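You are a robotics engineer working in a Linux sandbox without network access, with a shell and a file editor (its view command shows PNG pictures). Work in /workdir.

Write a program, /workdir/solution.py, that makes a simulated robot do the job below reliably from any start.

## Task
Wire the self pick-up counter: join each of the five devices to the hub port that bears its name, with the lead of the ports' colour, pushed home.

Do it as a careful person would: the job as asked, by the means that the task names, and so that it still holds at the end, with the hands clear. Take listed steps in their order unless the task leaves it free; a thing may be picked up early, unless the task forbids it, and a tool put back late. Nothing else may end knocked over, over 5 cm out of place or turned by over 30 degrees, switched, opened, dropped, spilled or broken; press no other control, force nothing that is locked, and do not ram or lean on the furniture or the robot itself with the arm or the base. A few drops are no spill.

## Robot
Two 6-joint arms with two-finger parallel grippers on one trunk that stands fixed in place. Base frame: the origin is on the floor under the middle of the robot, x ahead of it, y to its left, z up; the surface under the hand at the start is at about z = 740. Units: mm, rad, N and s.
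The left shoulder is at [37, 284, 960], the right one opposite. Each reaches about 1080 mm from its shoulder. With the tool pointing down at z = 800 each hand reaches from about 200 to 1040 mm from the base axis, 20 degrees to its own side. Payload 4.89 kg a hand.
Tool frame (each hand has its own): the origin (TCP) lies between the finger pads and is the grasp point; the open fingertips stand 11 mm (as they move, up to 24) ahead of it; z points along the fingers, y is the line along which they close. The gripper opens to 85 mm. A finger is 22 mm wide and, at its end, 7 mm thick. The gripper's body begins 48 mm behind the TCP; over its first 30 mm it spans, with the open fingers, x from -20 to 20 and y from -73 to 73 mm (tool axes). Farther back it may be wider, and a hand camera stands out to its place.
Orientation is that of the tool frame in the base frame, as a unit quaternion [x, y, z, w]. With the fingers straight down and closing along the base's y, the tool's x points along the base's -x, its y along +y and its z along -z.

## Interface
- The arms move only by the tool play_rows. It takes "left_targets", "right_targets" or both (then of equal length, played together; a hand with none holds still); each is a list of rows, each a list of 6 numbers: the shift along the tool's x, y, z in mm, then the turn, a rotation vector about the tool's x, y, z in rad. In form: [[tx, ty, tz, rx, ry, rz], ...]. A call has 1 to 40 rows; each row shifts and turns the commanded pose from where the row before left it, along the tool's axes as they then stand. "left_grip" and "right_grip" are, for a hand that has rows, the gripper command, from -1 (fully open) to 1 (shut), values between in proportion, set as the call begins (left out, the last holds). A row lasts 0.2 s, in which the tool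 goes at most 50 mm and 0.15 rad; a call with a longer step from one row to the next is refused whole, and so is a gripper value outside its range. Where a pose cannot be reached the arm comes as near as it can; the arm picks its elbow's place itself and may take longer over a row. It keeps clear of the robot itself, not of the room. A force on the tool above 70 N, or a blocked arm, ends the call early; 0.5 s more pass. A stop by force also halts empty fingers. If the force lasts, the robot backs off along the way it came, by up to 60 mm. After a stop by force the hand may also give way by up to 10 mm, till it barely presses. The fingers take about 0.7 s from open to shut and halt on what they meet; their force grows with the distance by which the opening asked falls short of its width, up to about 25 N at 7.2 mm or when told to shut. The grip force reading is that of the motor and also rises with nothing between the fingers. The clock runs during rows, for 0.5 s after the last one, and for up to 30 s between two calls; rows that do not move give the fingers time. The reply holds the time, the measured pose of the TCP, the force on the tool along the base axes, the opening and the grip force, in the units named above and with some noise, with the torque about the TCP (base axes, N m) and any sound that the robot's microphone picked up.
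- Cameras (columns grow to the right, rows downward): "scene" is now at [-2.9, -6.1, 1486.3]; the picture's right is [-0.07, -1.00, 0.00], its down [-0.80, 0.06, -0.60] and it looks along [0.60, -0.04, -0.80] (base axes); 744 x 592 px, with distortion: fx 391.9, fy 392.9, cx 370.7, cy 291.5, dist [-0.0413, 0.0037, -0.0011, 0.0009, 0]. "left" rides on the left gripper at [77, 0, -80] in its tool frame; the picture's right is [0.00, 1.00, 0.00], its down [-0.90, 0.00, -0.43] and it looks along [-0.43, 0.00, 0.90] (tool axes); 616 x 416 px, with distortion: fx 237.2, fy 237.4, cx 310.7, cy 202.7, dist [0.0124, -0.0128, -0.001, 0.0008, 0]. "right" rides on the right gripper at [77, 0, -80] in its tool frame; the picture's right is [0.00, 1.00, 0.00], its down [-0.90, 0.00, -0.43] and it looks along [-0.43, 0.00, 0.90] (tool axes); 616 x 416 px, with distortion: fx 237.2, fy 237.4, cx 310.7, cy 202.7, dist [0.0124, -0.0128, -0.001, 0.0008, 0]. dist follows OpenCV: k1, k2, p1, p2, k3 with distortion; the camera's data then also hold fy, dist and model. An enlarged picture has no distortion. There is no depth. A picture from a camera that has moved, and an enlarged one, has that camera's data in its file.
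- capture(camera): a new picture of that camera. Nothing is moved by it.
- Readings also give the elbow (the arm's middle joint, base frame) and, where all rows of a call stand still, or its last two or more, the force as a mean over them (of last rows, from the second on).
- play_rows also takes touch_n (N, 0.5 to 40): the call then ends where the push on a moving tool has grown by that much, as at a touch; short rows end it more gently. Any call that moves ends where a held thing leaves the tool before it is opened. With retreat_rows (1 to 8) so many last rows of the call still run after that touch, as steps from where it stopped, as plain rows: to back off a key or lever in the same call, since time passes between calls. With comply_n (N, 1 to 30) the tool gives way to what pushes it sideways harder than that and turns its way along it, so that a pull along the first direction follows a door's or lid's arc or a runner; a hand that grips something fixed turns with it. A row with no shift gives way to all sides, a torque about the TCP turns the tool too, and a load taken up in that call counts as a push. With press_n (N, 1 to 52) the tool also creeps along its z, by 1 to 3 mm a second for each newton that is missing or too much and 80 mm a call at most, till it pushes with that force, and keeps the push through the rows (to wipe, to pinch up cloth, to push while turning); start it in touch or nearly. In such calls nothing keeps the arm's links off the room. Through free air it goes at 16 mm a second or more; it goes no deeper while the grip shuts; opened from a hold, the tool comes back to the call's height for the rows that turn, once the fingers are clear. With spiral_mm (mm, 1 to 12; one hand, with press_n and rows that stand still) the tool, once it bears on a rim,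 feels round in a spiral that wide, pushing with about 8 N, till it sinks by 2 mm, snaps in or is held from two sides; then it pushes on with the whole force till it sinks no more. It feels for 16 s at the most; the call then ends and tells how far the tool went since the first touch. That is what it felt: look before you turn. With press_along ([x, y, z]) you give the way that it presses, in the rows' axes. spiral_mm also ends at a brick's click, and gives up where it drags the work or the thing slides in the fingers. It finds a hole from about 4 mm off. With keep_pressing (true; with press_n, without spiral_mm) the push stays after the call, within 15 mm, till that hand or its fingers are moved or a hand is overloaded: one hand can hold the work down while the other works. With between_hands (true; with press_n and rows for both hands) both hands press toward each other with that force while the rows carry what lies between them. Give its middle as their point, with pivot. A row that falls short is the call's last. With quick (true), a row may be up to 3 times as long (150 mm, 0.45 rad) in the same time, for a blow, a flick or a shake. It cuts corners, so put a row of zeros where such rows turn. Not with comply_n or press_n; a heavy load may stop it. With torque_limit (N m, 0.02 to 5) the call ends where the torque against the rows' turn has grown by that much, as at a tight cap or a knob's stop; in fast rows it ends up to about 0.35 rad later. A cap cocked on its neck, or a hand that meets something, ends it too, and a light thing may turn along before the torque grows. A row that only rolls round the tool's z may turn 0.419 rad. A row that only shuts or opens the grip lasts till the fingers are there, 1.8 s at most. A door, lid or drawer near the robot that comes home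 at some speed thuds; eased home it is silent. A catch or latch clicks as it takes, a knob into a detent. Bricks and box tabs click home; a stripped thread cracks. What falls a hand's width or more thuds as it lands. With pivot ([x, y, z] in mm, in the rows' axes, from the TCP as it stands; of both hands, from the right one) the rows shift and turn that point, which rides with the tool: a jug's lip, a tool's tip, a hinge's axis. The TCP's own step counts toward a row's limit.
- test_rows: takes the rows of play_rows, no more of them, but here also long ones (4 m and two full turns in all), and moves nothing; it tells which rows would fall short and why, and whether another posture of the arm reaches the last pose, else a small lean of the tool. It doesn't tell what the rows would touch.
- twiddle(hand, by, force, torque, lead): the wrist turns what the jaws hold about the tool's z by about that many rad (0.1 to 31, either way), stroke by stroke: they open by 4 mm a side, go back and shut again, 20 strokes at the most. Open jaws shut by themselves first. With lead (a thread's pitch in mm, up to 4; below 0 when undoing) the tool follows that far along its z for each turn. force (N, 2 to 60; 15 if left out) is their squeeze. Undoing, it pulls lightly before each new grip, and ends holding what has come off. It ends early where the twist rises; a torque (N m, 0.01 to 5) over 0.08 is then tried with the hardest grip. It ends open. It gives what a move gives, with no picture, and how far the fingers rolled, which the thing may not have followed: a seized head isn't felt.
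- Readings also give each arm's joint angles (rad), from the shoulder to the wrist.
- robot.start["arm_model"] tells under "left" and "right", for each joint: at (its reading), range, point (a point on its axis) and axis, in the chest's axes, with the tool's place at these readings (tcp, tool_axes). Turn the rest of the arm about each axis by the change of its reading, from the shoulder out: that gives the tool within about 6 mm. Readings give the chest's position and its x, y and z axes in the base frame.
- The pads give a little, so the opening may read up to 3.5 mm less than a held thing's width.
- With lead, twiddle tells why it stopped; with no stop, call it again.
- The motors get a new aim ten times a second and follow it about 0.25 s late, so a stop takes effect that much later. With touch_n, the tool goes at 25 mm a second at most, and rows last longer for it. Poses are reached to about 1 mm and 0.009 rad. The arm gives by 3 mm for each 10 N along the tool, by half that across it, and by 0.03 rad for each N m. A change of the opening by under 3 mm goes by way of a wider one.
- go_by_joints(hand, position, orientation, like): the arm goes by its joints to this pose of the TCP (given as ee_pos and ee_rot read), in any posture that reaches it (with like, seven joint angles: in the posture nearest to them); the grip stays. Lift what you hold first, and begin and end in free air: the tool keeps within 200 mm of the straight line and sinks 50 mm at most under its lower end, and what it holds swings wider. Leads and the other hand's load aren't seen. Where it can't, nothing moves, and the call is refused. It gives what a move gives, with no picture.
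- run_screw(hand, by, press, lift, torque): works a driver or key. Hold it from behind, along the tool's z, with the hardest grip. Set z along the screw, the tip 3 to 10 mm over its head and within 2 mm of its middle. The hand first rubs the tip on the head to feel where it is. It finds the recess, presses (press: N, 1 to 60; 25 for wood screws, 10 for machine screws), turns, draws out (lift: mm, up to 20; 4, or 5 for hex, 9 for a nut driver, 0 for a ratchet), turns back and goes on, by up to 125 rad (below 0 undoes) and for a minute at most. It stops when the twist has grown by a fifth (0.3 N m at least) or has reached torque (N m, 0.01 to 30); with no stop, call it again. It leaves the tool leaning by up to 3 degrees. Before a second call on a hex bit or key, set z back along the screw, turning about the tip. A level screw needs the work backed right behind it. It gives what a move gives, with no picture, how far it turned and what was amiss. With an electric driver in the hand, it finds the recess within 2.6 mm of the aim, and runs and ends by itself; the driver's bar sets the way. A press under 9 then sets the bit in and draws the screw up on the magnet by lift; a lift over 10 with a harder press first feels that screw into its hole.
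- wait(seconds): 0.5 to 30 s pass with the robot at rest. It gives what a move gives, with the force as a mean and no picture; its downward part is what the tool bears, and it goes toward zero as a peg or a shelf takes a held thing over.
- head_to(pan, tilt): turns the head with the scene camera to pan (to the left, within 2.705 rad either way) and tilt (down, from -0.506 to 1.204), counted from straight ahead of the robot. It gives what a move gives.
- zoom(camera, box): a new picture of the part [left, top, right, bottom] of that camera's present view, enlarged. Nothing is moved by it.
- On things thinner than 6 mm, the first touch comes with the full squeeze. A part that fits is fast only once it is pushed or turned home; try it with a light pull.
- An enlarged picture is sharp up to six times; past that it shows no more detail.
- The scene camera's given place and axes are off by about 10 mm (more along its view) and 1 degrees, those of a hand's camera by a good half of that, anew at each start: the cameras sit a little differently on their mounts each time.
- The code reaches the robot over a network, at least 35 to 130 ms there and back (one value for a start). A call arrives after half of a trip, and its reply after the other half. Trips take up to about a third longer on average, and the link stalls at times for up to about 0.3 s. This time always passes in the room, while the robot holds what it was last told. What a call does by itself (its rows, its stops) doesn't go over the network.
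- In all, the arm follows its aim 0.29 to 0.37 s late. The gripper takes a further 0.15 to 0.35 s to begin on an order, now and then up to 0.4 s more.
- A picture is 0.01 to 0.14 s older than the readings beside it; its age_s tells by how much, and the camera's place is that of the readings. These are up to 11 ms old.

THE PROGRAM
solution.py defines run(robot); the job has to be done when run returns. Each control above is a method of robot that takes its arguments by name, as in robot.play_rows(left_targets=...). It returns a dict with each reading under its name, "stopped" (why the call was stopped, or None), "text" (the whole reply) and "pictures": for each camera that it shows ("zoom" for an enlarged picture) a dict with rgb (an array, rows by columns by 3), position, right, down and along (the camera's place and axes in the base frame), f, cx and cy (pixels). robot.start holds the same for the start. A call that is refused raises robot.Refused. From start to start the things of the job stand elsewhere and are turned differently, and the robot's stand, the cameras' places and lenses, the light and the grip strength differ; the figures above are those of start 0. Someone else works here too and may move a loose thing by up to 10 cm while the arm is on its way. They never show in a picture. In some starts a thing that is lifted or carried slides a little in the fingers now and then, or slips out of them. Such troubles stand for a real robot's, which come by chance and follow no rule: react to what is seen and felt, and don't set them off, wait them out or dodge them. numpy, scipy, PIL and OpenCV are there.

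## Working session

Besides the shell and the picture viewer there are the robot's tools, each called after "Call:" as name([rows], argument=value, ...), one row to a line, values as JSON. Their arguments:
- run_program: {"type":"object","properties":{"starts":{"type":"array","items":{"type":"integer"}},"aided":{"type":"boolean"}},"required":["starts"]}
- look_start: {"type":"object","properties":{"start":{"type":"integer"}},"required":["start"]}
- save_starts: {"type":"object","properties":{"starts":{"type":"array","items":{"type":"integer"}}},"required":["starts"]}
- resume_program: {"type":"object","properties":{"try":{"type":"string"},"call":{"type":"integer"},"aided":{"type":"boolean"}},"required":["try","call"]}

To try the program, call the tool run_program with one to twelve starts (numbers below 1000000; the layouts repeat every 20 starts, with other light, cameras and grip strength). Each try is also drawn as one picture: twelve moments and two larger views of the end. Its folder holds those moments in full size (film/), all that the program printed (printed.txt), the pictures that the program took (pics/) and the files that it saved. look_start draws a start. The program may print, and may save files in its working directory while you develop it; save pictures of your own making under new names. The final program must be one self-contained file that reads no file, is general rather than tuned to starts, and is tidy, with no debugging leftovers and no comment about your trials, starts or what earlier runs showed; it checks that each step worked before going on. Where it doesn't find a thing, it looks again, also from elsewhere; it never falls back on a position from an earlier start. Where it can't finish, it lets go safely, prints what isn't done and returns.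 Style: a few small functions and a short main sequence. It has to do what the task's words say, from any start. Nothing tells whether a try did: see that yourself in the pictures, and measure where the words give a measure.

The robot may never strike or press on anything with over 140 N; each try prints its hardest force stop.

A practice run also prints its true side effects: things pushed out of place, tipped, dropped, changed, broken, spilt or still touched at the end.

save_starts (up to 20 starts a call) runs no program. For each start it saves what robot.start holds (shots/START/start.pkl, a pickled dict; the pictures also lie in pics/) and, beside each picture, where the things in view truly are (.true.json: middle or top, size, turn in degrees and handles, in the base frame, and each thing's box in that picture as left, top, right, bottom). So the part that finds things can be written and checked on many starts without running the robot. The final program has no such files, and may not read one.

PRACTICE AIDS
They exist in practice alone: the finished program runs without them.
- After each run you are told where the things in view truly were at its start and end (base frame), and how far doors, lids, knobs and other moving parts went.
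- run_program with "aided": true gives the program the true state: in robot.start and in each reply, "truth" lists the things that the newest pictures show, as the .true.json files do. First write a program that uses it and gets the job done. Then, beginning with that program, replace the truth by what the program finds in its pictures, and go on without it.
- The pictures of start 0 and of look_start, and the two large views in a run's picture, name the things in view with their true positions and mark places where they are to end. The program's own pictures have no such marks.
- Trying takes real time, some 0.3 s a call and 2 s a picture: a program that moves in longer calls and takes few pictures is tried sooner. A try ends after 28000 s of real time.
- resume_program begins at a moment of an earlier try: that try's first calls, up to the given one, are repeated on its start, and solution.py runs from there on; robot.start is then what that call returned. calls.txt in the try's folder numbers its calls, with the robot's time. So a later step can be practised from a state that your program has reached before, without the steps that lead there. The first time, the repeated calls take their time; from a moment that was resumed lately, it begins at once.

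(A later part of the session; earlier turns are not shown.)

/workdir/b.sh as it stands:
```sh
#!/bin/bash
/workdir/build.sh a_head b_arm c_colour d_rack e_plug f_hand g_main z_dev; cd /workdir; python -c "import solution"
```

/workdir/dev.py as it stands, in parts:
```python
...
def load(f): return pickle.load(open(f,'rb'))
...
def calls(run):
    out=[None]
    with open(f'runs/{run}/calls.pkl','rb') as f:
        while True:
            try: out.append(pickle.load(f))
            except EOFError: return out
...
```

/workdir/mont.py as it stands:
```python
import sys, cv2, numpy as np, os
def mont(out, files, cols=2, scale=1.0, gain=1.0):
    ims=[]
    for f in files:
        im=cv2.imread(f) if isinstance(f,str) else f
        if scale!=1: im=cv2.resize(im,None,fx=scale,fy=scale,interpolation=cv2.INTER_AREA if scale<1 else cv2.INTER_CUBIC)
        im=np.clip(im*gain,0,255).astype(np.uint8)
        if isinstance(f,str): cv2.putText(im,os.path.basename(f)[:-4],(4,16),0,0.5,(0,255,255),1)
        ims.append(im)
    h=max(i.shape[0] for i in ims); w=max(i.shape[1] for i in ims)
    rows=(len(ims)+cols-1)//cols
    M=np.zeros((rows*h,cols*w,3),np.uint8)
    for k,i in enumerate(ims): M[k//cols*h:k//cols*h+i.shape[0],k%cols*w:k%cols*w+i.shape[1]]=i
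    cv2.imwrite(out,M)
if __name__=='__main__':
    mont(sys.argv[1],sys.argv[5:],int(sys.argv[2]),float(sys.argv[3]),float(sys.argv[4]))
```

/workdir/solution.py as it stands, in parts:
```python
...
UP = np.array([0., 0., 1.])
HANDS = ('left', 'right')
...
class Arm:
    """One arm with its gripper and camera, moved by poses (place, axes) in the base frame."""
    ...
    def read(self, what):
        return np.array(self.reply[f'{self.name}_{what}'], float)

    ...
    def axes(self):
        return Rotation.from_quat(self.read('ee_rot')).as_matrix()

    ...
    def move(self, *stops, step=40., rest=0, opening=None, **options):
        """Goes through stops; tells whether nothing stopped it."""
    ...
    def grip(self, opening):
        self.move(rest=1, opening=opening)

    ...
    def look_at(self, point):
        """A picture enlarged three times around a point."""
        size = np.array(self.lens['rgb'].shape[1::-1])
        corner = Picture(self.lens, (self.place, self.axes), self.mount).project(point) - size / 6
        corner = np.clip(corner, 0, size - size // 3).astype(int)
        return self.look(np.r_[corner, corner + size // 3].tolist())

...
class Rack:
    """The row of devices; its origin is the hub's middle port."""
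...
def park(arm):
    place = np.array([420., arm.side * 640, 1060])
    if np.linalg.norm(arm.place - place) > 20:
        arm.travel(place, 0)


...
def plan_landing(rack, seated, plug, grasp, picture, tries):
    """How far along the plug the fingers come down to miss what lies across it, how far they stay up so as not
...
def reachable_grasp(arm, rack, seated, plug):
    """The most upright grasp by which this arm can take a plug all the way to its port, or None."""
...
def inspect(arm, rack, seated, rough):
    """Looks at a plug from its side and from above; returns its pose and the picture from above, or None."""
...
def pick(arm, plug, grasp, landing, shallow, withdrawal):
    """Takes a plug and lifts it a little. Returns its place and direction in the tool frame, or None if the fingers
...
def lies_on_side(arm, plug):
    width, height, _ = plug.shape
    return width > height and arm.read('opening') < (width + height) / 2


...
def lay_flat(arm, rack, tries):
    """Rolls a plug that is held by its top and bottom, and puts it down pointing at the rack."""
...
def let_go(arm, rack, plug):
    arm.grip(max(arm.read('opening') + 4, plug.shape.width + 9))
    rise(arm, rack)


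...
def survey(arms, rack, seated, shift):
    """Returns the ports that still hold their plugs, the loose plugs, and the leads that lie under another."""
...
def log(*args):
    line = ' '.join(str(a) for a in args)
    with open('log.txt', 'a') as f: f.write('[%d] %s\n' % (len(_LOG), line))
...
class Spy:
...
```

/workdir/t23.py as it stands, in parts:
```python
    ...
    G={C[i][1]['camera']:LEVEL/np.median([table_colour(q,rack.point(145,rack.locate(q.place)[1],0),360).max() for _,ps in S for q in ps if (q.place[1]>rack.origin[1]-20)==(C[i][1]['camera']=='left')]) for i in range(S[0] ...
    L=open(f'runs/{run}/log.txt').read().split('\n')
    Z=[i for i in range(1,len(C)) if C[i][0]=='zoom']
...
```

View /workdir/tmp/a.png

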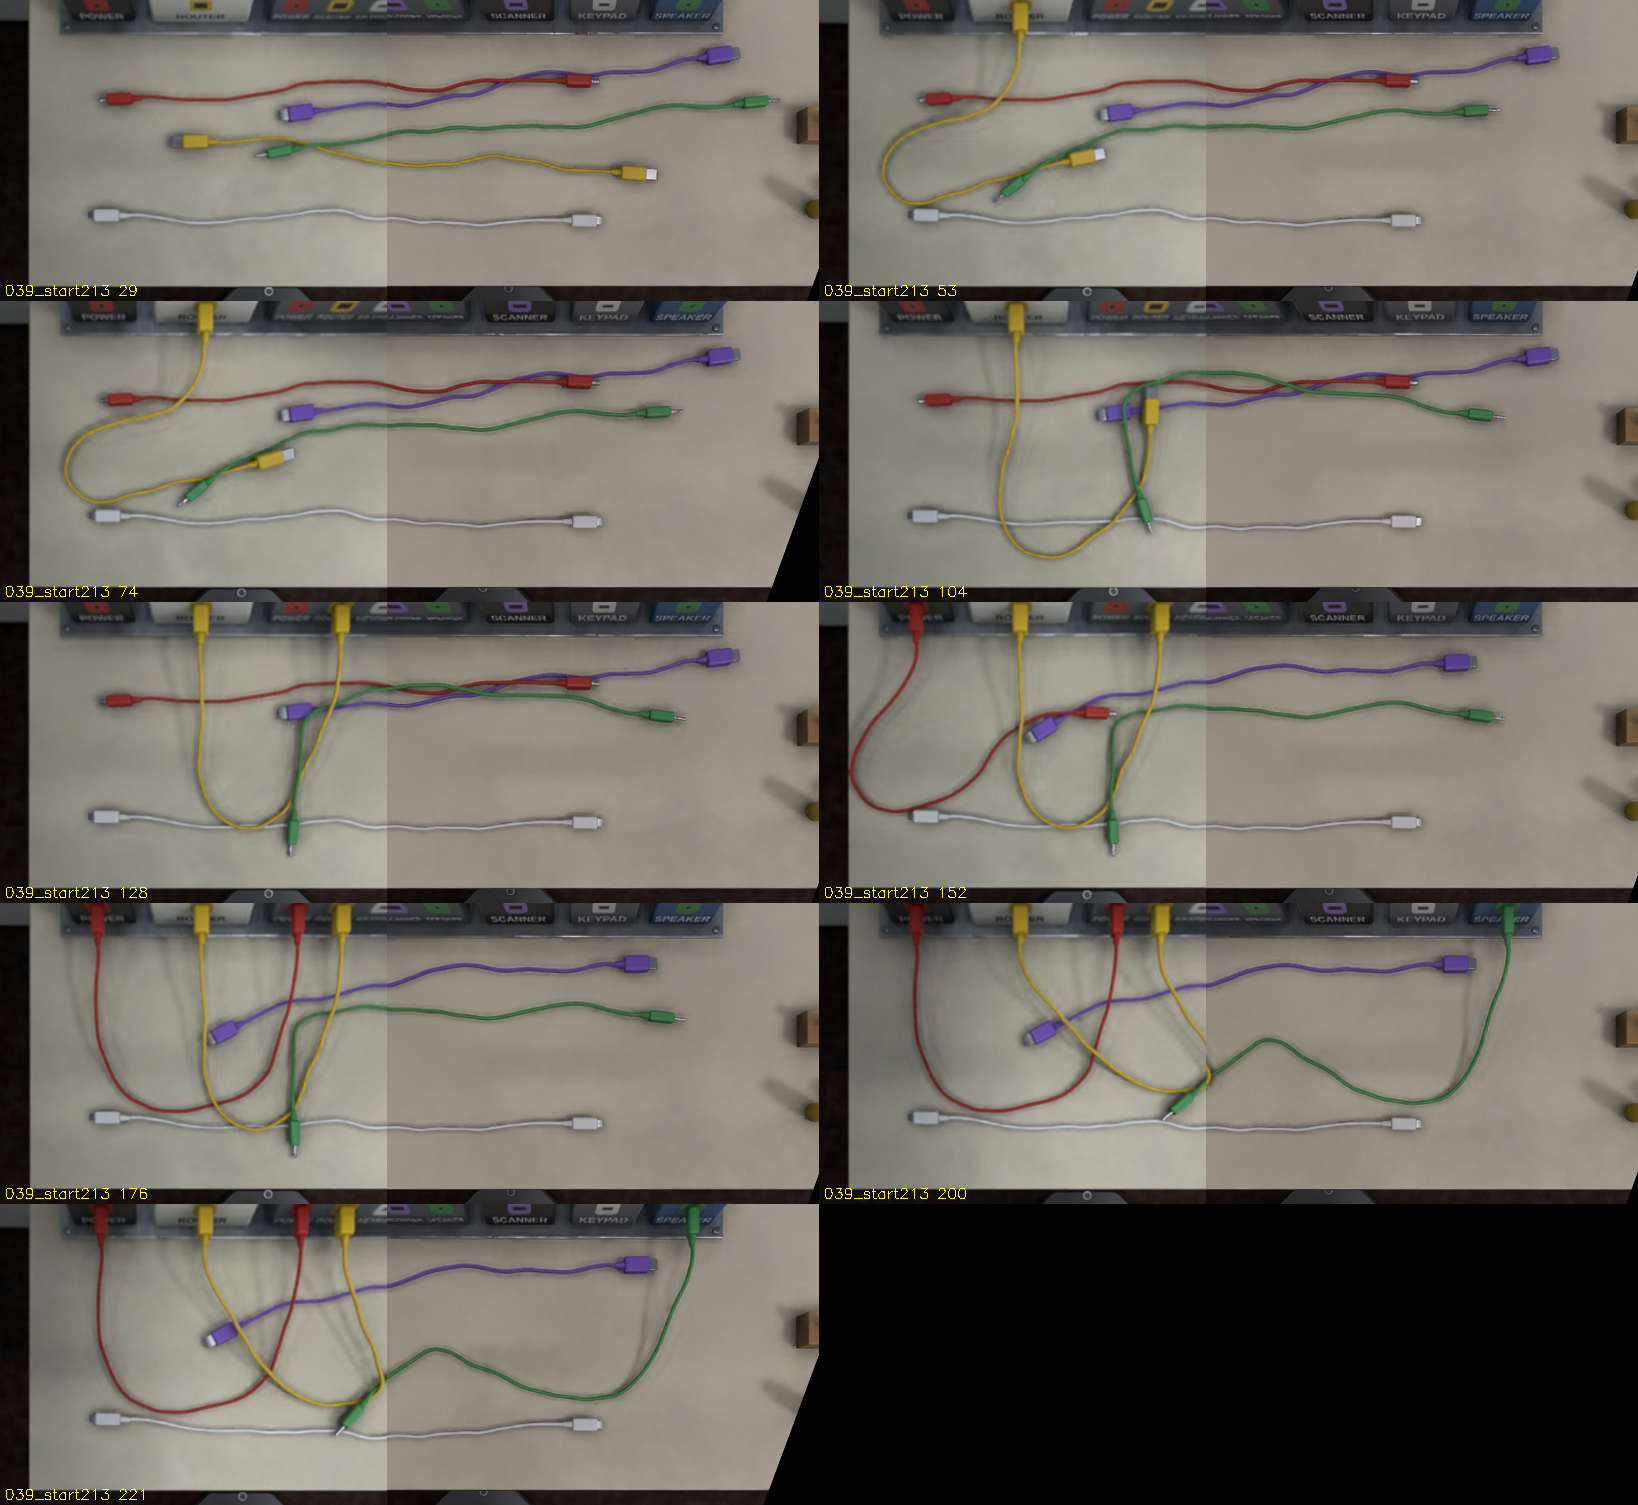

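```bash
cd /workdir && cat build.sh ed.py && cat > res.py <<'E'
# res.py RUN(for calibration) body.py : builds a dev solution that skips find_rack and runs body.py's trial(robot, arms, rack)
import sys, pickle, subprocess, numpy as np
pose, mounts = pickle.load(open(f'runs/{sys.argv[1]}/calib.pkl','rb'))
subprocess.run(['./b.sh'])
open('solution.py','a').write(f'''
def snap(arm, point, name=''):
    arm.look_at(point); log('pic', name)
def run(robot):
    start = dict(robot.start); log('START', start.get('stopped'), start.get('clock'))
    pics = {{n: robot.capture(camera=n)['pictures'][n] for n in HANDS}}
    start = dict(robot.wait(seconds=.5)); start['pictures'] = pics
    spy = Spy(robot); spy.start = start
    arms = [Arm(spy, name) for name in HANDS]
    rack = Rack({pose.tolist()})
    for arm, mount in zip(arms, {[m.tolist() for m in mounts]}): arm.mount = np.array(mount)
    _pickle.dump((rack.pose, [a.mount for a in arms]), open('calib.pkl', 'wb'))
    trial(spy, arms, rack)
''' + open(sys.argv[2]).read())
E
cat > tmp/x1.py <<'E'
def look_plug(arms, rack, seated, colour='yellow'):
    seated, plugs, covered = survey(arms, rack, seated, 0)
    rough = next(p for p in plugs if p.colour == colour)
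    park(arms[1])
    return inspect(arms[0], rack, seated, rough)
def trial(robot, arms, rack):
    arm, seated = arms[0], {1}
    for tries in (1, 2):
        plug, picture = look_plug(arms, rack, seated)
        grasp = reachable_grasp(arm, rack, seated, plug)
        hold = pick(arm, plug, grasp, *plan_landing(rack, seated, plug, grasp, picture, tries))
        if hold and lies_on_side(arm, plug):
            snap(arm, arm.place + 20 * arm.axes[:, 2], 'held')
            lay_flat(arm, rack, tries)
            snap(arm, arm.place + 20 * arm.axes[:, 2], 'down')
            arm.grip(24)
            snap(arm, arm.place + 20 * arm.axes[:, 2], 'open')
            for k in range(3):
                arm.move(arm.aim + 7 * UP, step=7)
                snap(arm, arm.place + 20 * arm.axes[:, 2], 'up')
        let_go(arm, rack, plug)
    look_plug(arms, rack, seated)
E
python res.py 039_start213 tmp/x1.py && python -c "import solution"
```

```text
#!/bin/bash
cd /workdir; for n in "$@"; do cat src/$n.py; done > solution.py
def sub(f,a,b):
    f='/workdir/src/'+f+'.py'; s=open(f).read(); assert s.count(a)==1,(f,a,s.count(a)); open(f,'w').write(s.replace(a,b))
def between(f,a,b,new):
    f='/workdir/src/'+f+'.py'; s=open(f).read(); i=s.index(a); j=s.index(b,i) if b else len(s); open(f,'w').write(s[:i]+new+s[j:])
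```

Call:
resume_program(try="038_start213", call=73)

```text
start 213: the program ran to its end; ended at 217 s after 50 calls; force stops 0; side effects: none; picture: runs/040_start213/film.png
truly, at the start (base frame, mm): red lead middle [554.0, 46.0, 743.0]; red plug middle [541.0, 298.0, 746.0], turned 3.0 degrees; red plug middle [561.0, -206.0, 746.0], turned 179.0 degrees; purple lead middle [557.0, -129.0, 742.0]; purple plug middle [527.0, 100.0, 745.0], turned 8.0 degrees; purple plug middle [589.0, -358.0, 745.0], turned -172.0 degrees; yellow lead middle [479.0, -25.0, 743.0]; yellow plug middle [495.0, 217.0, 746.0], turned 1.0 degrees; yellow plug middle [460.0, -267.0, 746.0], turned 176.0 degrees; green lead middle [513.0, -137.0, 743.0]; green plug middle [484.0, 126.0, 746.0], turned 10.0 degrees; green plug middle [538.0, -400.0, 745.0], turned -174.0 degrees; white lead middle [411.0, 50.0, 742.0]; white plug middle [415.0, 310.0, 745.0], turned -1.0 degrees; white plug middle [409.0, -210.0, 745.0], turned 179.0 degrees; battery middle [511.0, -467.0, 767.0], turned -90.0 degrees
truly, at the end (base frame, mm): red lead middle [554.0, 46.0, 743.0]; red plug middle [541.0, 298.0, 746.0], turned 3.0 degrees; red plug middle [561.0, -206.0, 746.0], turned 179.0 degrees; purple lead middle [557.0, -129.0, 742.0]; purple plug middle [527.0, 100.0, 745.0], turned 8.0 degrees; purple plug middle [589.0, -358.0, 745.0], turned -172.0 degrees; yellow lead middle [485.0, 268.0, 749.0]; yellow plug middle [614.0, 210.0, 775.0], turned -90.0 degrees; yellow plug middle [477.0, 132.0, 747.0], turned -161.0 degrees; green lead middle [511.0, -32.0, 743.0]; green plug middle [435.0, 211.0, 746.0], turned 40.0 degrees; green plug middle [529.0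, -294.0, 745.0], turned -177.0 degrees; white lead middle [411.0, 50.0, 742.0]; white plug middle [415.0, 310.0, 745.0], turned -1.0 degrees; white plug middle [409.0, -210.0, 745.0], turned 179.0 degrees; tag barrel middle [421.0, -623.0, 772.0], turned -90.0 degrees
```

```bash
cd /workdir; cat > lr.sh <<'E'
cut -c1-200 runs/$1*/log.txt | grep -v SURVEY | sed 's/; the commanded pose.*//' | paste -sd' ' | sed 's/\[[0-9]*\] PLUG/\n&/g; s/\[[0-9]*\] *fit/\n&/g; s/  */ /g'
E
sh lr.sh 040; cat > pz.py <<'E'
# pz.py run cols scale [i ...]: montage of zooms logged by snap (or given calls)
import sys,re
from dev import *
run=glob.glob(f'runs/{sys.argv[1]}*')[0].split('/')[1]; C=calls(run); ims=[]
L=[(int(a),'') for a in sys.argv[4:]] or [(int(m[1]),m[2]) for m in re.finditer(r'\[(\d+)\] pic (.*)',open(f'runs/{run}/log.txt').read())]
for i,name in L:
    im=C[i][2]['pictures']['zoom']['rgb'][...,::-1].copy(); cv2.putText(im,f'{i} {name}',(4,30),0,1,(0,255,255),2); ims.append(im)
mont('tmp/a.png',ims,int(sys.argv[2]),float(sys.argv[3]),1.25)
E
python pz.py 040 3 .6
```

```text
[0] START None 136.5 
[9] fit left [148.6 113.1] z7.8 ypr [-76. -0. 2.] doubt 0.003 [10] down -26 2.0 [10] ploughed [17] slid 1.2 [17] grip 14.8 
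[28] fit left [148.9 110.9] z7.3 ypr [-73. -2. 68.] doubt 0.003 [29] down -44 2.6 [29] ploughed [36] slid 0.8 [36] grip 15.1 
[47] fit left [149.6 108.6] z7.1 ypr [-71. -3. 68.] doubt 0.003Traceback (most recent call last):
  File "/workdir/pz.py", line 8, in <module>
    mont('tmp/a.png',ims,int(sys.argv[2]),float(sys.argv[3]),1.25)
    ~~~~^^^^^^^^^^^^^^^^^^^^^^^^^^^^^^^^^^^^^^^^^^^^^^^^^^^^^^^^^^
  File "/workdir/mont.py", line 10, in mont
    h=max(i.shape[0] for i in ims); w=max(i.shape[1] for i in ims)
ValueError: max() iterable argument is empty
```

View /workdir/tmp/a.png

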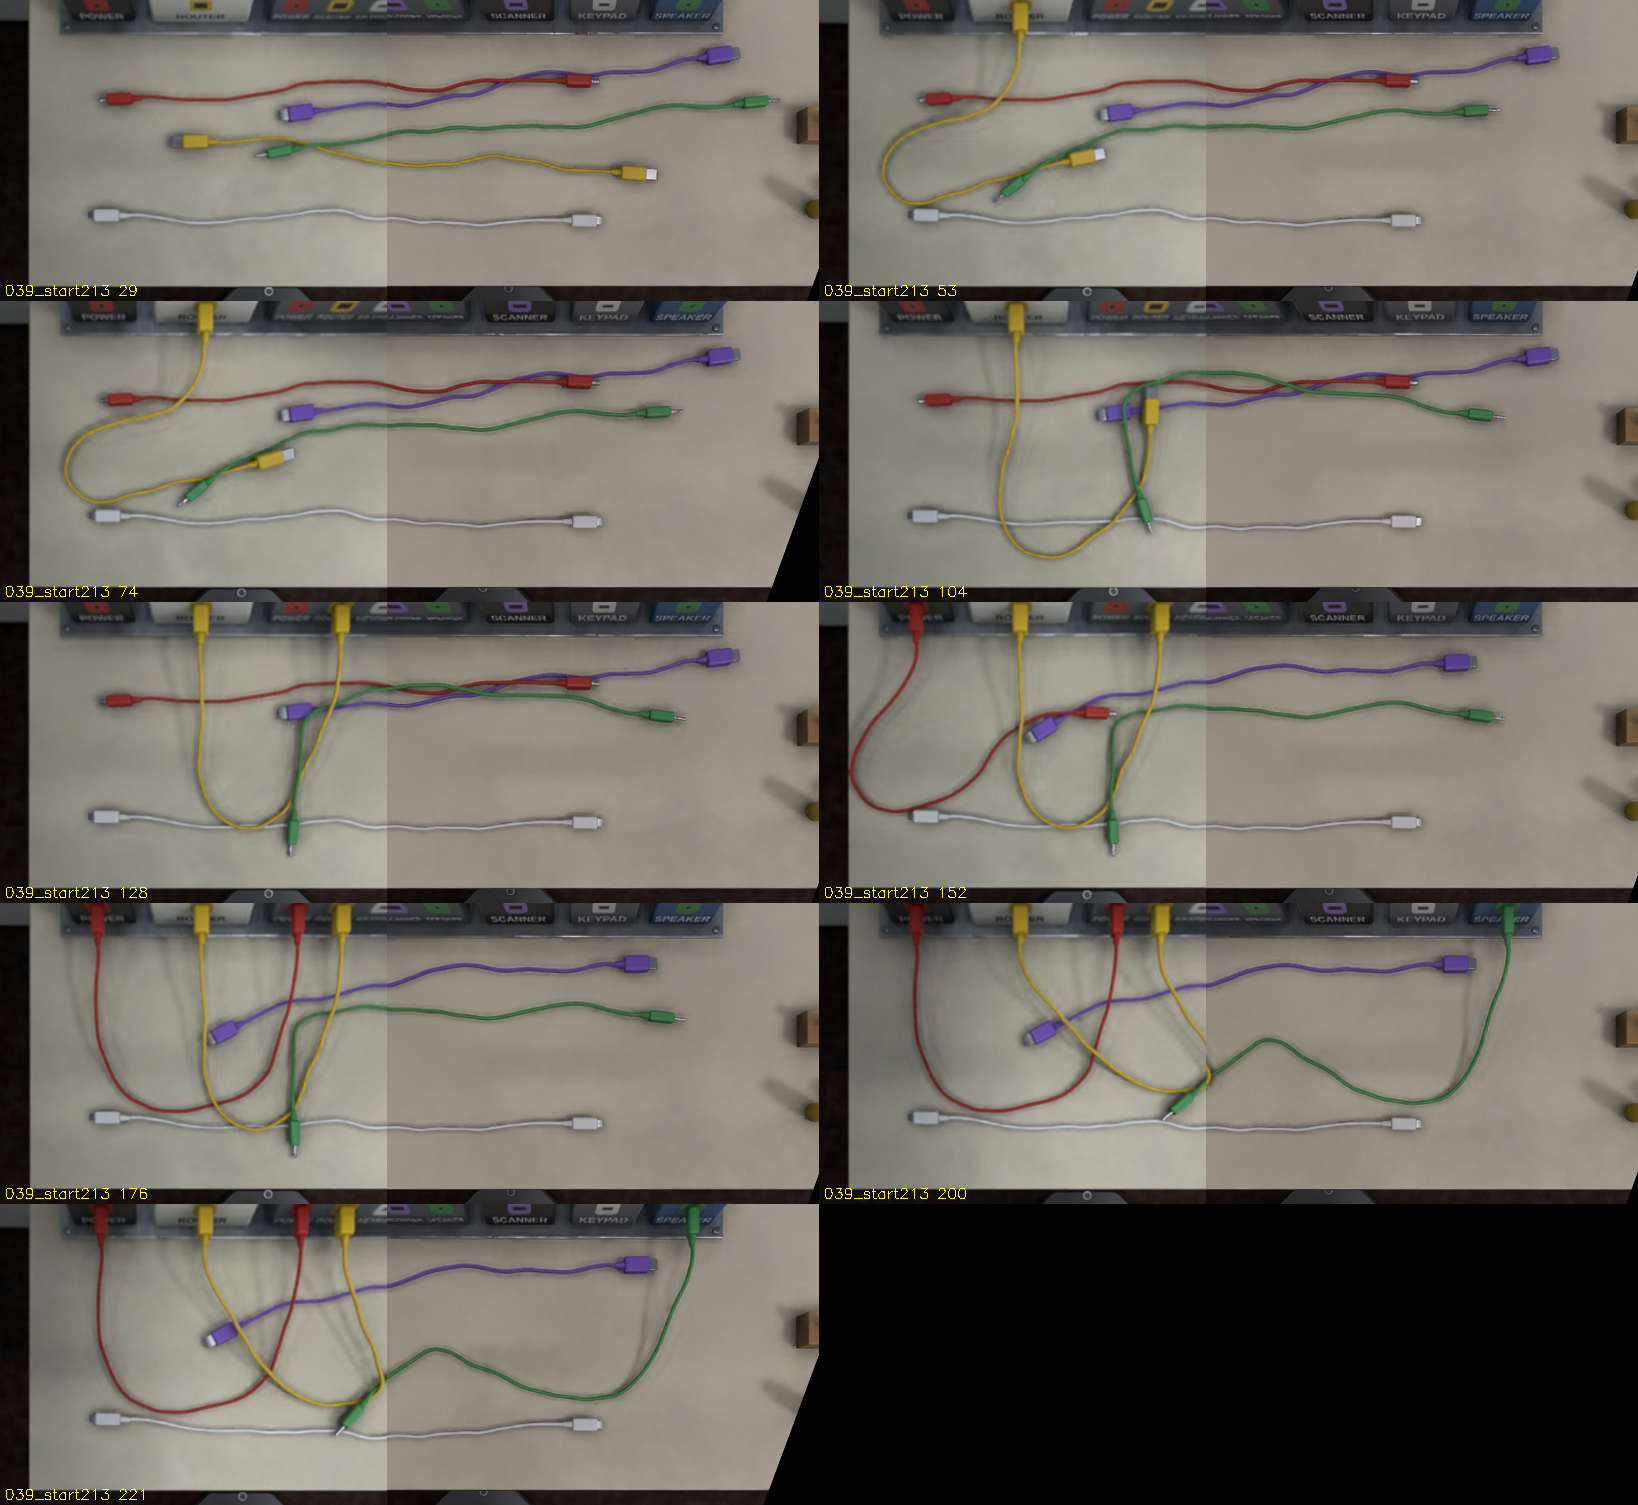

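```bash
cd /workdir && cat > solution.py <<'E'
def run(robot):
    print(robot.start.get('clock'), robot.start.get('stopped'))
E
```

```text
(no output)
```

Call:
resume_program(try="038_start213", call=561)

```text
start 213: the program ran to its end; ended at 1017 s after 0 calls; force stops 0; side effects: none; picture: runs/041_start213/film.png
truly, at the start (base frame, mm): red lead middle [554.0, 46.0, 743.0]; red plug middle [541.0, 298.0, 746.0], turned 3.0 degrees; red plug middle [561.0, -206.0, 746.0], turned 179.0 degrees; purple lead middle [557.0, -129.0, 742.0]; purple plug middle [527.0, 100.0, 745.0], turned 8.0 degrees; purple plug middle [589.0, -358.0, 745.0], turned -172.0 degrees; yellow lead middle [479.0, -25.0, 743.0]; yellow plug middle [495.0, 217.0, 746.0], turned 1.0 degrees; yellow plug middle [460.0, -267.0, 746.0], turned 176.0 degrees; green lead middle [513.0, -137.0, 743.0]; green plug middle [484.0, 126.0, 746.0], turned 10.0 degrees; green plug middle [538.0, -400.0, 745.0], turned -174.0 degrees; white lead middle [411.0, 50.0, 742.0]; white plug middle [415.0, 310.0, 745.0], turned -1.0 degrees; white plug middle [409.0, -210.0, 745.0], turned 179.0 degrees; battery middle [511.0, -467.0, 767.0], turned -90.0 degrees
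truly, at the end (base frame, mm): red lead middle [554.0, 46.0, 743.0]; red plug middle [541.0, 298.0, 746.0], turned 3.0 degrees; red plug middle [561.0, -206.0, 746.0], turned 179.0 degrees; purple lead middle [557.0, -129.0, 742.0]; purple plug middle [527.0, 100.0, 745.0], turned 7.0 degrees; purple plug middle [589.0, -358.0, 745.0], turned -172.0 degrees; yellow lead middle [481.0, 269.0, 748.0]; yellow plug middle [613.0, 211.0, 774.0], turned -93.0 degrees; yellow plug middle [487.0, 136.0, 746.0], turned -149.0 degrees; green lead middle [514.0, -31.0, 743.0]; green plug middle [433.0, 203.0, 746.0], turned 55.0 degrees; green plug middle [529.0, -293.0, 745.0], turned -177.0 degrees; white lead middle [411.0, 50.0, 742.0]; white plug middle [415.0, 310.0, 745.0], turned -1.0 degrees; white plug middle [409.0, -210.0, 745.0], turned 179.0 degrees; battery middle [511.0, -467.0, 767.0], turned -90.0 degrees
1016.5 None
```

```bash
cd /workdir; ls runs/041_start213; wc -l runs/041_start213/calls.txt; tail -3 runs/041_start213/calls.txt
```

```text
calls.txt
film
film.png
pics
printed.txt
solution.py
561 runs/041_start213/calls.txt
559 1012.9 s zoom
560 1016.4 s play_rows
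561 1016.5 s zoom
```

Call:
resume_program(try="038_start213", call=917)

```text
start 213: the program ran to its end; ended at 1735 s after 0 calls; force stops 0; side effects: none; picture: runs/042_start213/film.png
truly, at the start (base frame, mm): red lead middle [554.0, 46.0, 743.0]; red plug middle [541.0, 298.0, 746.0], turned 3.0 degrees; red plug middle [561.0, -206.0, 746.0], turned 179.0 degrees; purple lead middle [557.0, -129.0, 742.0]; purple plug middle [527.0, 100.0, 745.0], turned 8.0 degrees; purple plug middle [589.0, -358.0, 745.0], turned -172.0 degrees; yellow lead middle [479.0, -25.0, 743.0]; yellow plug middle [495.0, 217.0, 746.0], turned 1.0 degrees; yellow plug middle [460.0, -267.0, 746.0], turned 176.0 degrees; green lead middle [513.0, -137.0, 743.0]; green plug middle [484.0, 126.0, 746.0], turned 10.0 degrees; green plug middle [538.0, -400.0, 745.0], turned -174.0 degrees; white lead middle [411.0, 50.0, 742.0]; white plug middle [415.0, 310.0, 745.0], turned -1.0 degrees; white plug middle [409.0, -210.0, 745.0], turned 179.0 degrees; battery middle [511.0, -467.0, 767.0], turned -90.0 degrees
truly, at the end (base frame, mm): red lead middle [546.0, 47.0, 743.0]; red plug middle [541.0, 298.0, 746.0], turned 3.0 degrees; red plug middle [521.0, -203.0, 746.0], turned 167.0 degrees; purple lead middle [533.0, -148.0, 742.0]; purple plug middle [526.0, 83.0, 745.0], turned 3.0 degrees; purple plug middle [546.0, -378.0, 745.0], turned -172.0 degrees; yellow lead middle [455.0, 156.0, 748.0]; yellow plug middle [613.0, 211.0, 774.0], turned -93.0 degrees; yellow plug middle [426.0, -43.0, 747.0], turned 170.0 degrees; green lead middle [472.0, -186.0, 744.0]; green plug middle [421.0, 20.0, 747.0], turned 21.0 degrees; green plug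 middle [607.0, -164.0, 748.0], turned -31.0 degrees; white lead middle [404.0, 50.0, 742.0]; white plug middle [412.0, 309.0, 745.0], turned -7.0 degrees; white plug middle [409.0, -210.0, 745.0], turned 179.0 degrees; tag barrel middle [421.0, -623.0, 772.0], turned -90.0 degrees
1734.5 None
```

```bash
cd /workdir; grep -h "STOP" runs/*/log.txt | sed 's/\[[0-9]*\] *//; s/row [0-9]*//' | cut -c1-110 | sort | uniq -c | sort -rn | head; grep -l "STOP.*force" runs/*/log.txt; python - <<'E'
import glob,cv2,json,numpy as np
from mont import mont
L=[l.split() for l in open('runs/038_start213/calls.txt')]
Z=[int(l[0]) for l in L if l[3]=='zoom']; F=sorted(glob.glob('runs/038_start213/pics/*_zoom.png'))
M=dict(zip(Z,F)); ims=[]
for c in [607,609,621,647,671,695,702,711,718,727,734,743,763,787,798,811,822,830,839,863]:
    f=M[c]; im=cv2.imread(f); cv2.putText(im,str(c),(4,34),0,1.2,(0,255,255),2); ims.append(im)
mont('tmp/a.png',ims,4,.62,1.25)
E
```

```text
     29 STOP stopped in  (right hand): it sank and bears again, or is held from two sides; the commanded pose is now t
     28 STOP stopped in  (left hand): the held thing left the tool; the commanded pose is now the measured one
     21 STOP stopped in  (left hand): it sank and bears again, or is held from two sides; the commanded pose is now th
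      9 STOP stopped in  (right hand): the held thing left the tool; the commanded pose is now the measured one
      4 STOP stopped in  (left hand): the force on the tool passed its limit at 70 N (the readings are from after the 
      1 STOP stopped in : the simulation cannot go on; the commanded pose is now the measured one
      1 STOP stopped in  (left hand): the force on the tool passed its limit at 92 N (the readings are from after the 
runs/011_start7/log.txt
runs/012_start1/log.txt
runs/012_start7/log.txt
runs/024_start14/log.txt
runs/025_start18/log.txtTraceback (most recent call last):
  File "<stdin>", line 7, in <module>
KeyError: 702
```

View /workdir/tmp/a.png

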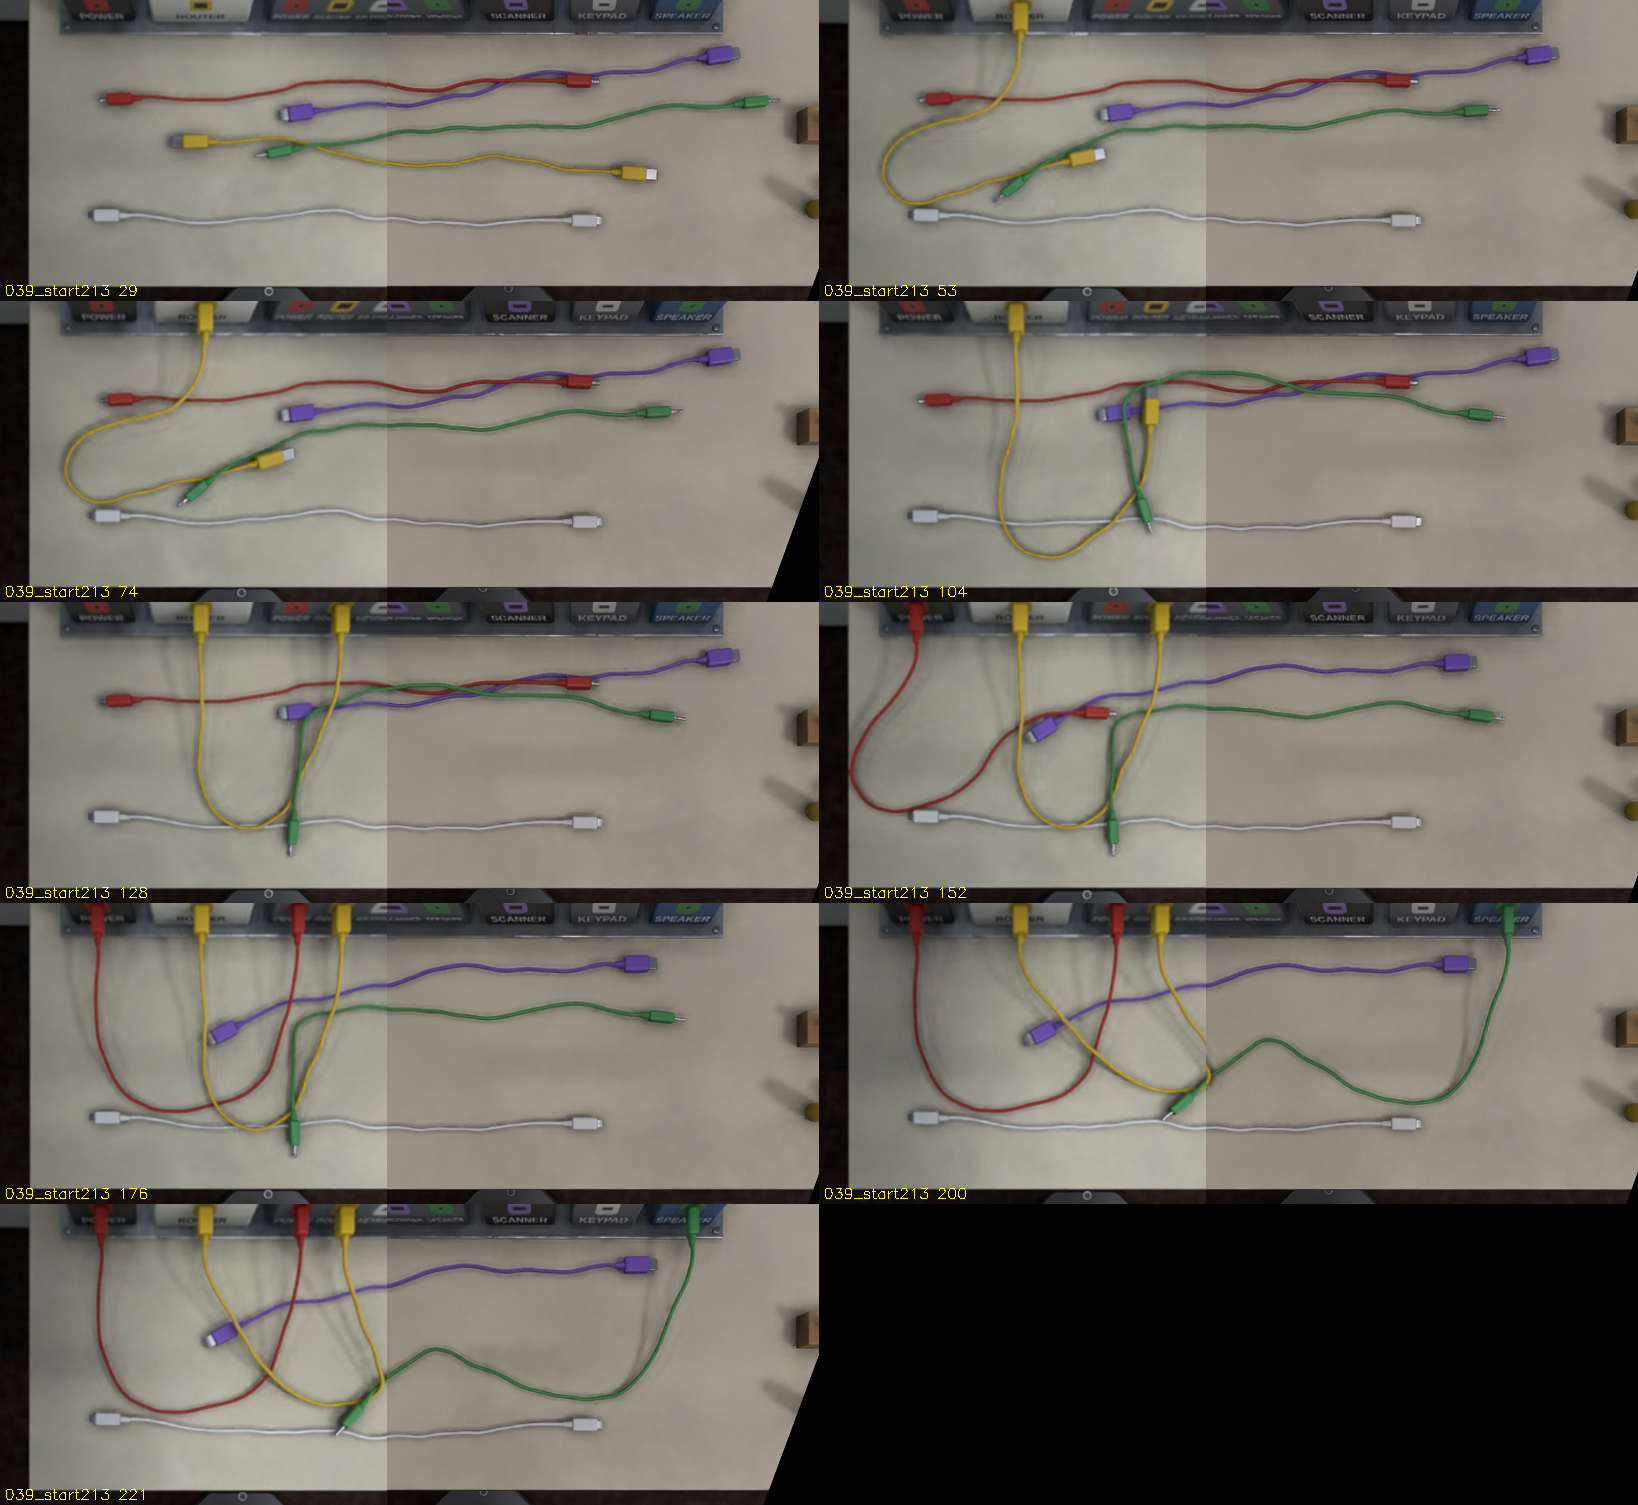

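```bash
cd /workdir && rm tmp/a.png; for r in 011_start7 012_start1 012_start7 024_start14 025_start18; do echo == $r; grep -B3 "STOP.*force" runs/$r/log.txt | cut -c1-130; done; python - <<'E'
import glob,cv2,json,numpy as np
from mont import mont
L=[l.split() for l in open('runs/038_start213/calls.txt')]
Z=[int(l[0]) for l in L if l[3]=='zoom']; F=sorted(glob.glob('runs/038_start213/pics/*_zoom.png'))
M=dict(zip(Z,F)); ims=[]
for c in [607,609,621,647,671,695,701,711,717,727,733,743,763,787,797,811,821,829,839,863]:
    c=next(z for z in Z if z>=c)
    f=M[c]; im=cv2.imread(f); cv2.putText(im,str(c),(4,34),0,1.2,(0,255,255),2); ims.append(im)
mont('tmp/a.png',ims,4,.62,1.25)
E
```

```text
== 011_start7
[279] PLUG white [255. 155.] tries 0 slack 0 left 4 0.3
[283]   fit [254.4 155.4] z6.2 ypr [99.  0.  2.] doubt 0.16/0.060 | err [-0.7 -0.2  0.8] yaw 0 tilt 90 [740.0, 750.0]
[286]   down 0 0 [ 0.5 -0.6 -0.1] [0. 0. 2.]
[287]        STOP stopped in row 1 (left hand): the force on the tool passed its limit at 70 N (the readings are from after the st
== 012_start1
[261]   fit [107.3 119.2] z7.2 ypr [-84.  -0.  88.] doubt 0.12/0.005 | err [-0.   0.9  0.3] yaw -47 tilt 90 [740.0, 755.0]
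[264]   down 0 0 [ 1.1  0.3 -0.5] [-0.  1. -0.]
[266]   grip 13.0 13.0
[267]        STOP stopped in row 14 (left hand): the force on the tool passed its limit at 70 N (the readings are from after the s
== 012_start7
[292]   fit [118.9 118.4] z8.0 ypr [-76.  -1.  89.] doubt 0.17/0.004 | err [-1.4  1.7 -0.2] yaw -88 tilt 91 [740.0, 756.0]
[295]   down 0 0 [-0.1  0.5  0.9] [-1.  0.  1.]
[297]   grip 12.8 12.8
[298]        STOP stopped in row 14 (left hand): the force on the tool passed its limit at 70 N (the readings are from after the s
== 024_start14
[183]   fit [149.6 132.4] z7.6 ypr [-86.   3.  -3.] doubt 0.06/0.033 | err [-0.3  0.3  0.4] yaw 0 tilt 86 [739.0, 755.0]
[186]   down -26 1.5 W17 [ 0.8 -0.2 -0.5] [0. 0. 1.]
[187]   ploughed [ 0.5 -0.1  1.7] [-0.7  1.5  5.9]
[188]        STOP stopped in row 1 (left hand): the force on the tool passed its limit at 70 N (the readings are from after the st
== 025_start18
[968]        SHORT n: row 1 (row 1: joint 6 at its end (1 is at the shoulder); short by 16.0 mm and 0.122 rad)
[971] PLUG yellow [ 40. 181.] tries 0 None
[973]        SHORT n: row 1 (row 1: joint 6 at its end (1 is at the shoulder); short by 15.0 mm and 0.122 rad)
[975]        STOP stopped in row 24 (left hand): the force on the tool passed its limit at 92 N (the readings are from after the s
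```

View /workdir/tmp/a.png

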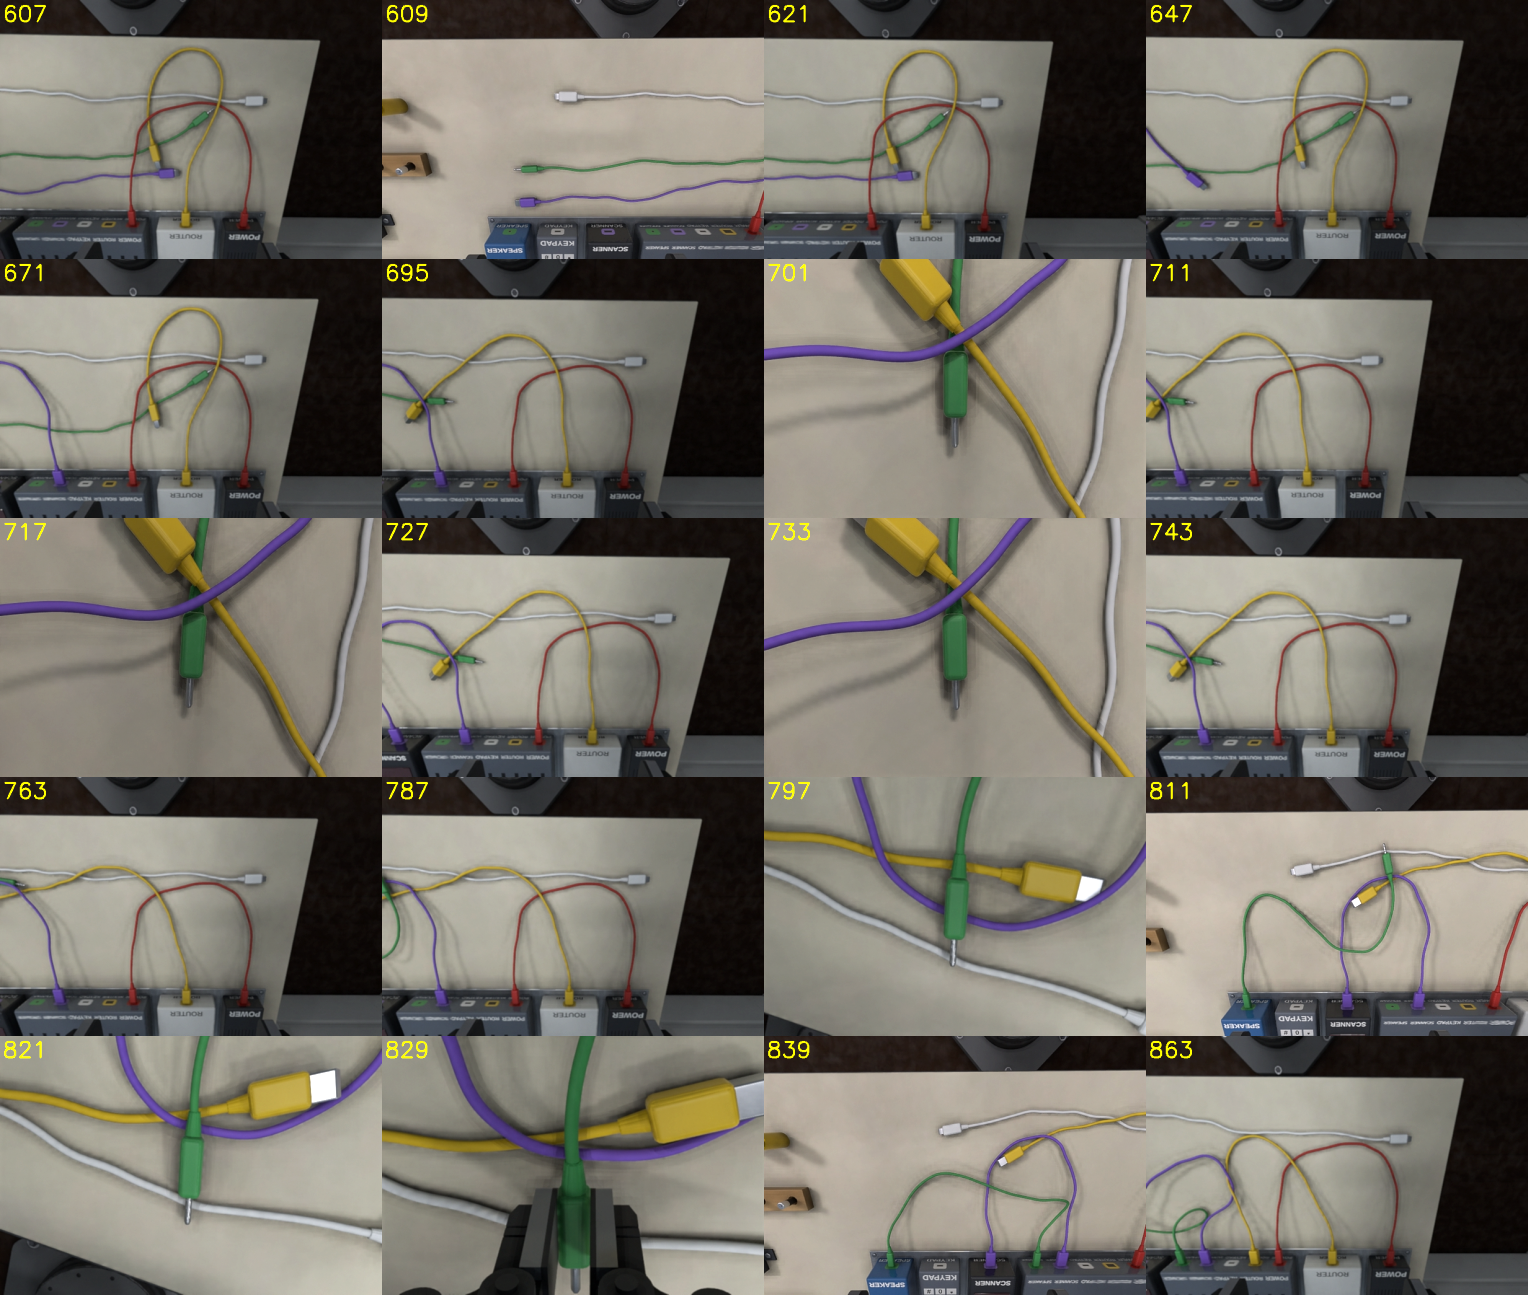

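```bash
cd /workdir && ./b.sh; ls runs | cut -c1-3 | uniq -c | awk '{printf "%s:%s ",$2,$1}'; echo; python - <<'E'
import glob,re,collections
st=collections.defaultdict(collections.Counter)
for f in sorted(glob.glob('runs/0[23]*/log.txt')):
    if int(f[5:8])<24: continue
    T=open(f).read(); blocks=re.split(r'\[\d+\] PLUG ',T)[1:]
    prev=None
    for b in blocks:
        h=b.split('\n')[0]; col=h.split()[0]
        m=re.search(r'\((\d), ',h); idx=int(m[1]) if m else None
        kind='H' if col=='hang' else 'D' if "'D'" in h else 'n'
        snap='SNAP' in b or "'heard: snap'" in b
        if prev and idx in range(2,7):
            res='ok' if snap else 'side' if 'ONSIDE' in b else 'rej' if 'rejected' in b else 'blk' if 'blocked' in b else 'rake' if 'rake' in b else 'other'
            st[prev][res]+=1; st[prev]['plough']+='ploughed' in b
            if res!='ok': print(f[5:-8],prev,col,res,end='; ')
        prev=kind if snap and (col=='hang' or idx is not None and idx not in range(2,7)) else None
print(); print({k:dict(v) for k,v in st.items()})
E
grep -c ONSIDE runs/0[23]*/log.txt | grep -v ':0'
```

```text
002:1 003:1 004:1 005:1 006:1 007:3 008:1 009:1 010:2 011:3 012:3 013:10 014:4 015:1 016:1 017:8 018:1 019:1 020:3 021:1 022:6 023:8 024:8 025:6 026:6 027:6 028:6 029:10 030:11 036:8 037:10 038:10 039:1 040:1 041:1 042:1 
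029_start100 n yellow rej; 029_start105 n white rej; 029_start107 n green rake; 030_start110 n yellow rej; 030_start110 n purple side; 030_start111 n yellow side; 030_start113 n yellow rej; 030_start114 n green rej; 030_start116 n yellow rej; 030_start118 n yellow rej; 030_start119 n green rej; 036_start1023 n green rej; 036_start1023 n white other; 036_start1028 n green rej; 036_start1032 n white rej; 036_start1068 n green rej; 036_start112 n white rej; 039_start213 n yellow rej; 039_start213 n green rej; 
{'n': {'rej': 15, 'plough': 64, 'ok': 125, 'rake': 1, 'side': 2, 'other': 1}, 'D': {'ok': 3, 'plough': 2}}
runs/030_start110/log.txt:1
runs/030_start111/log.txt:1
```

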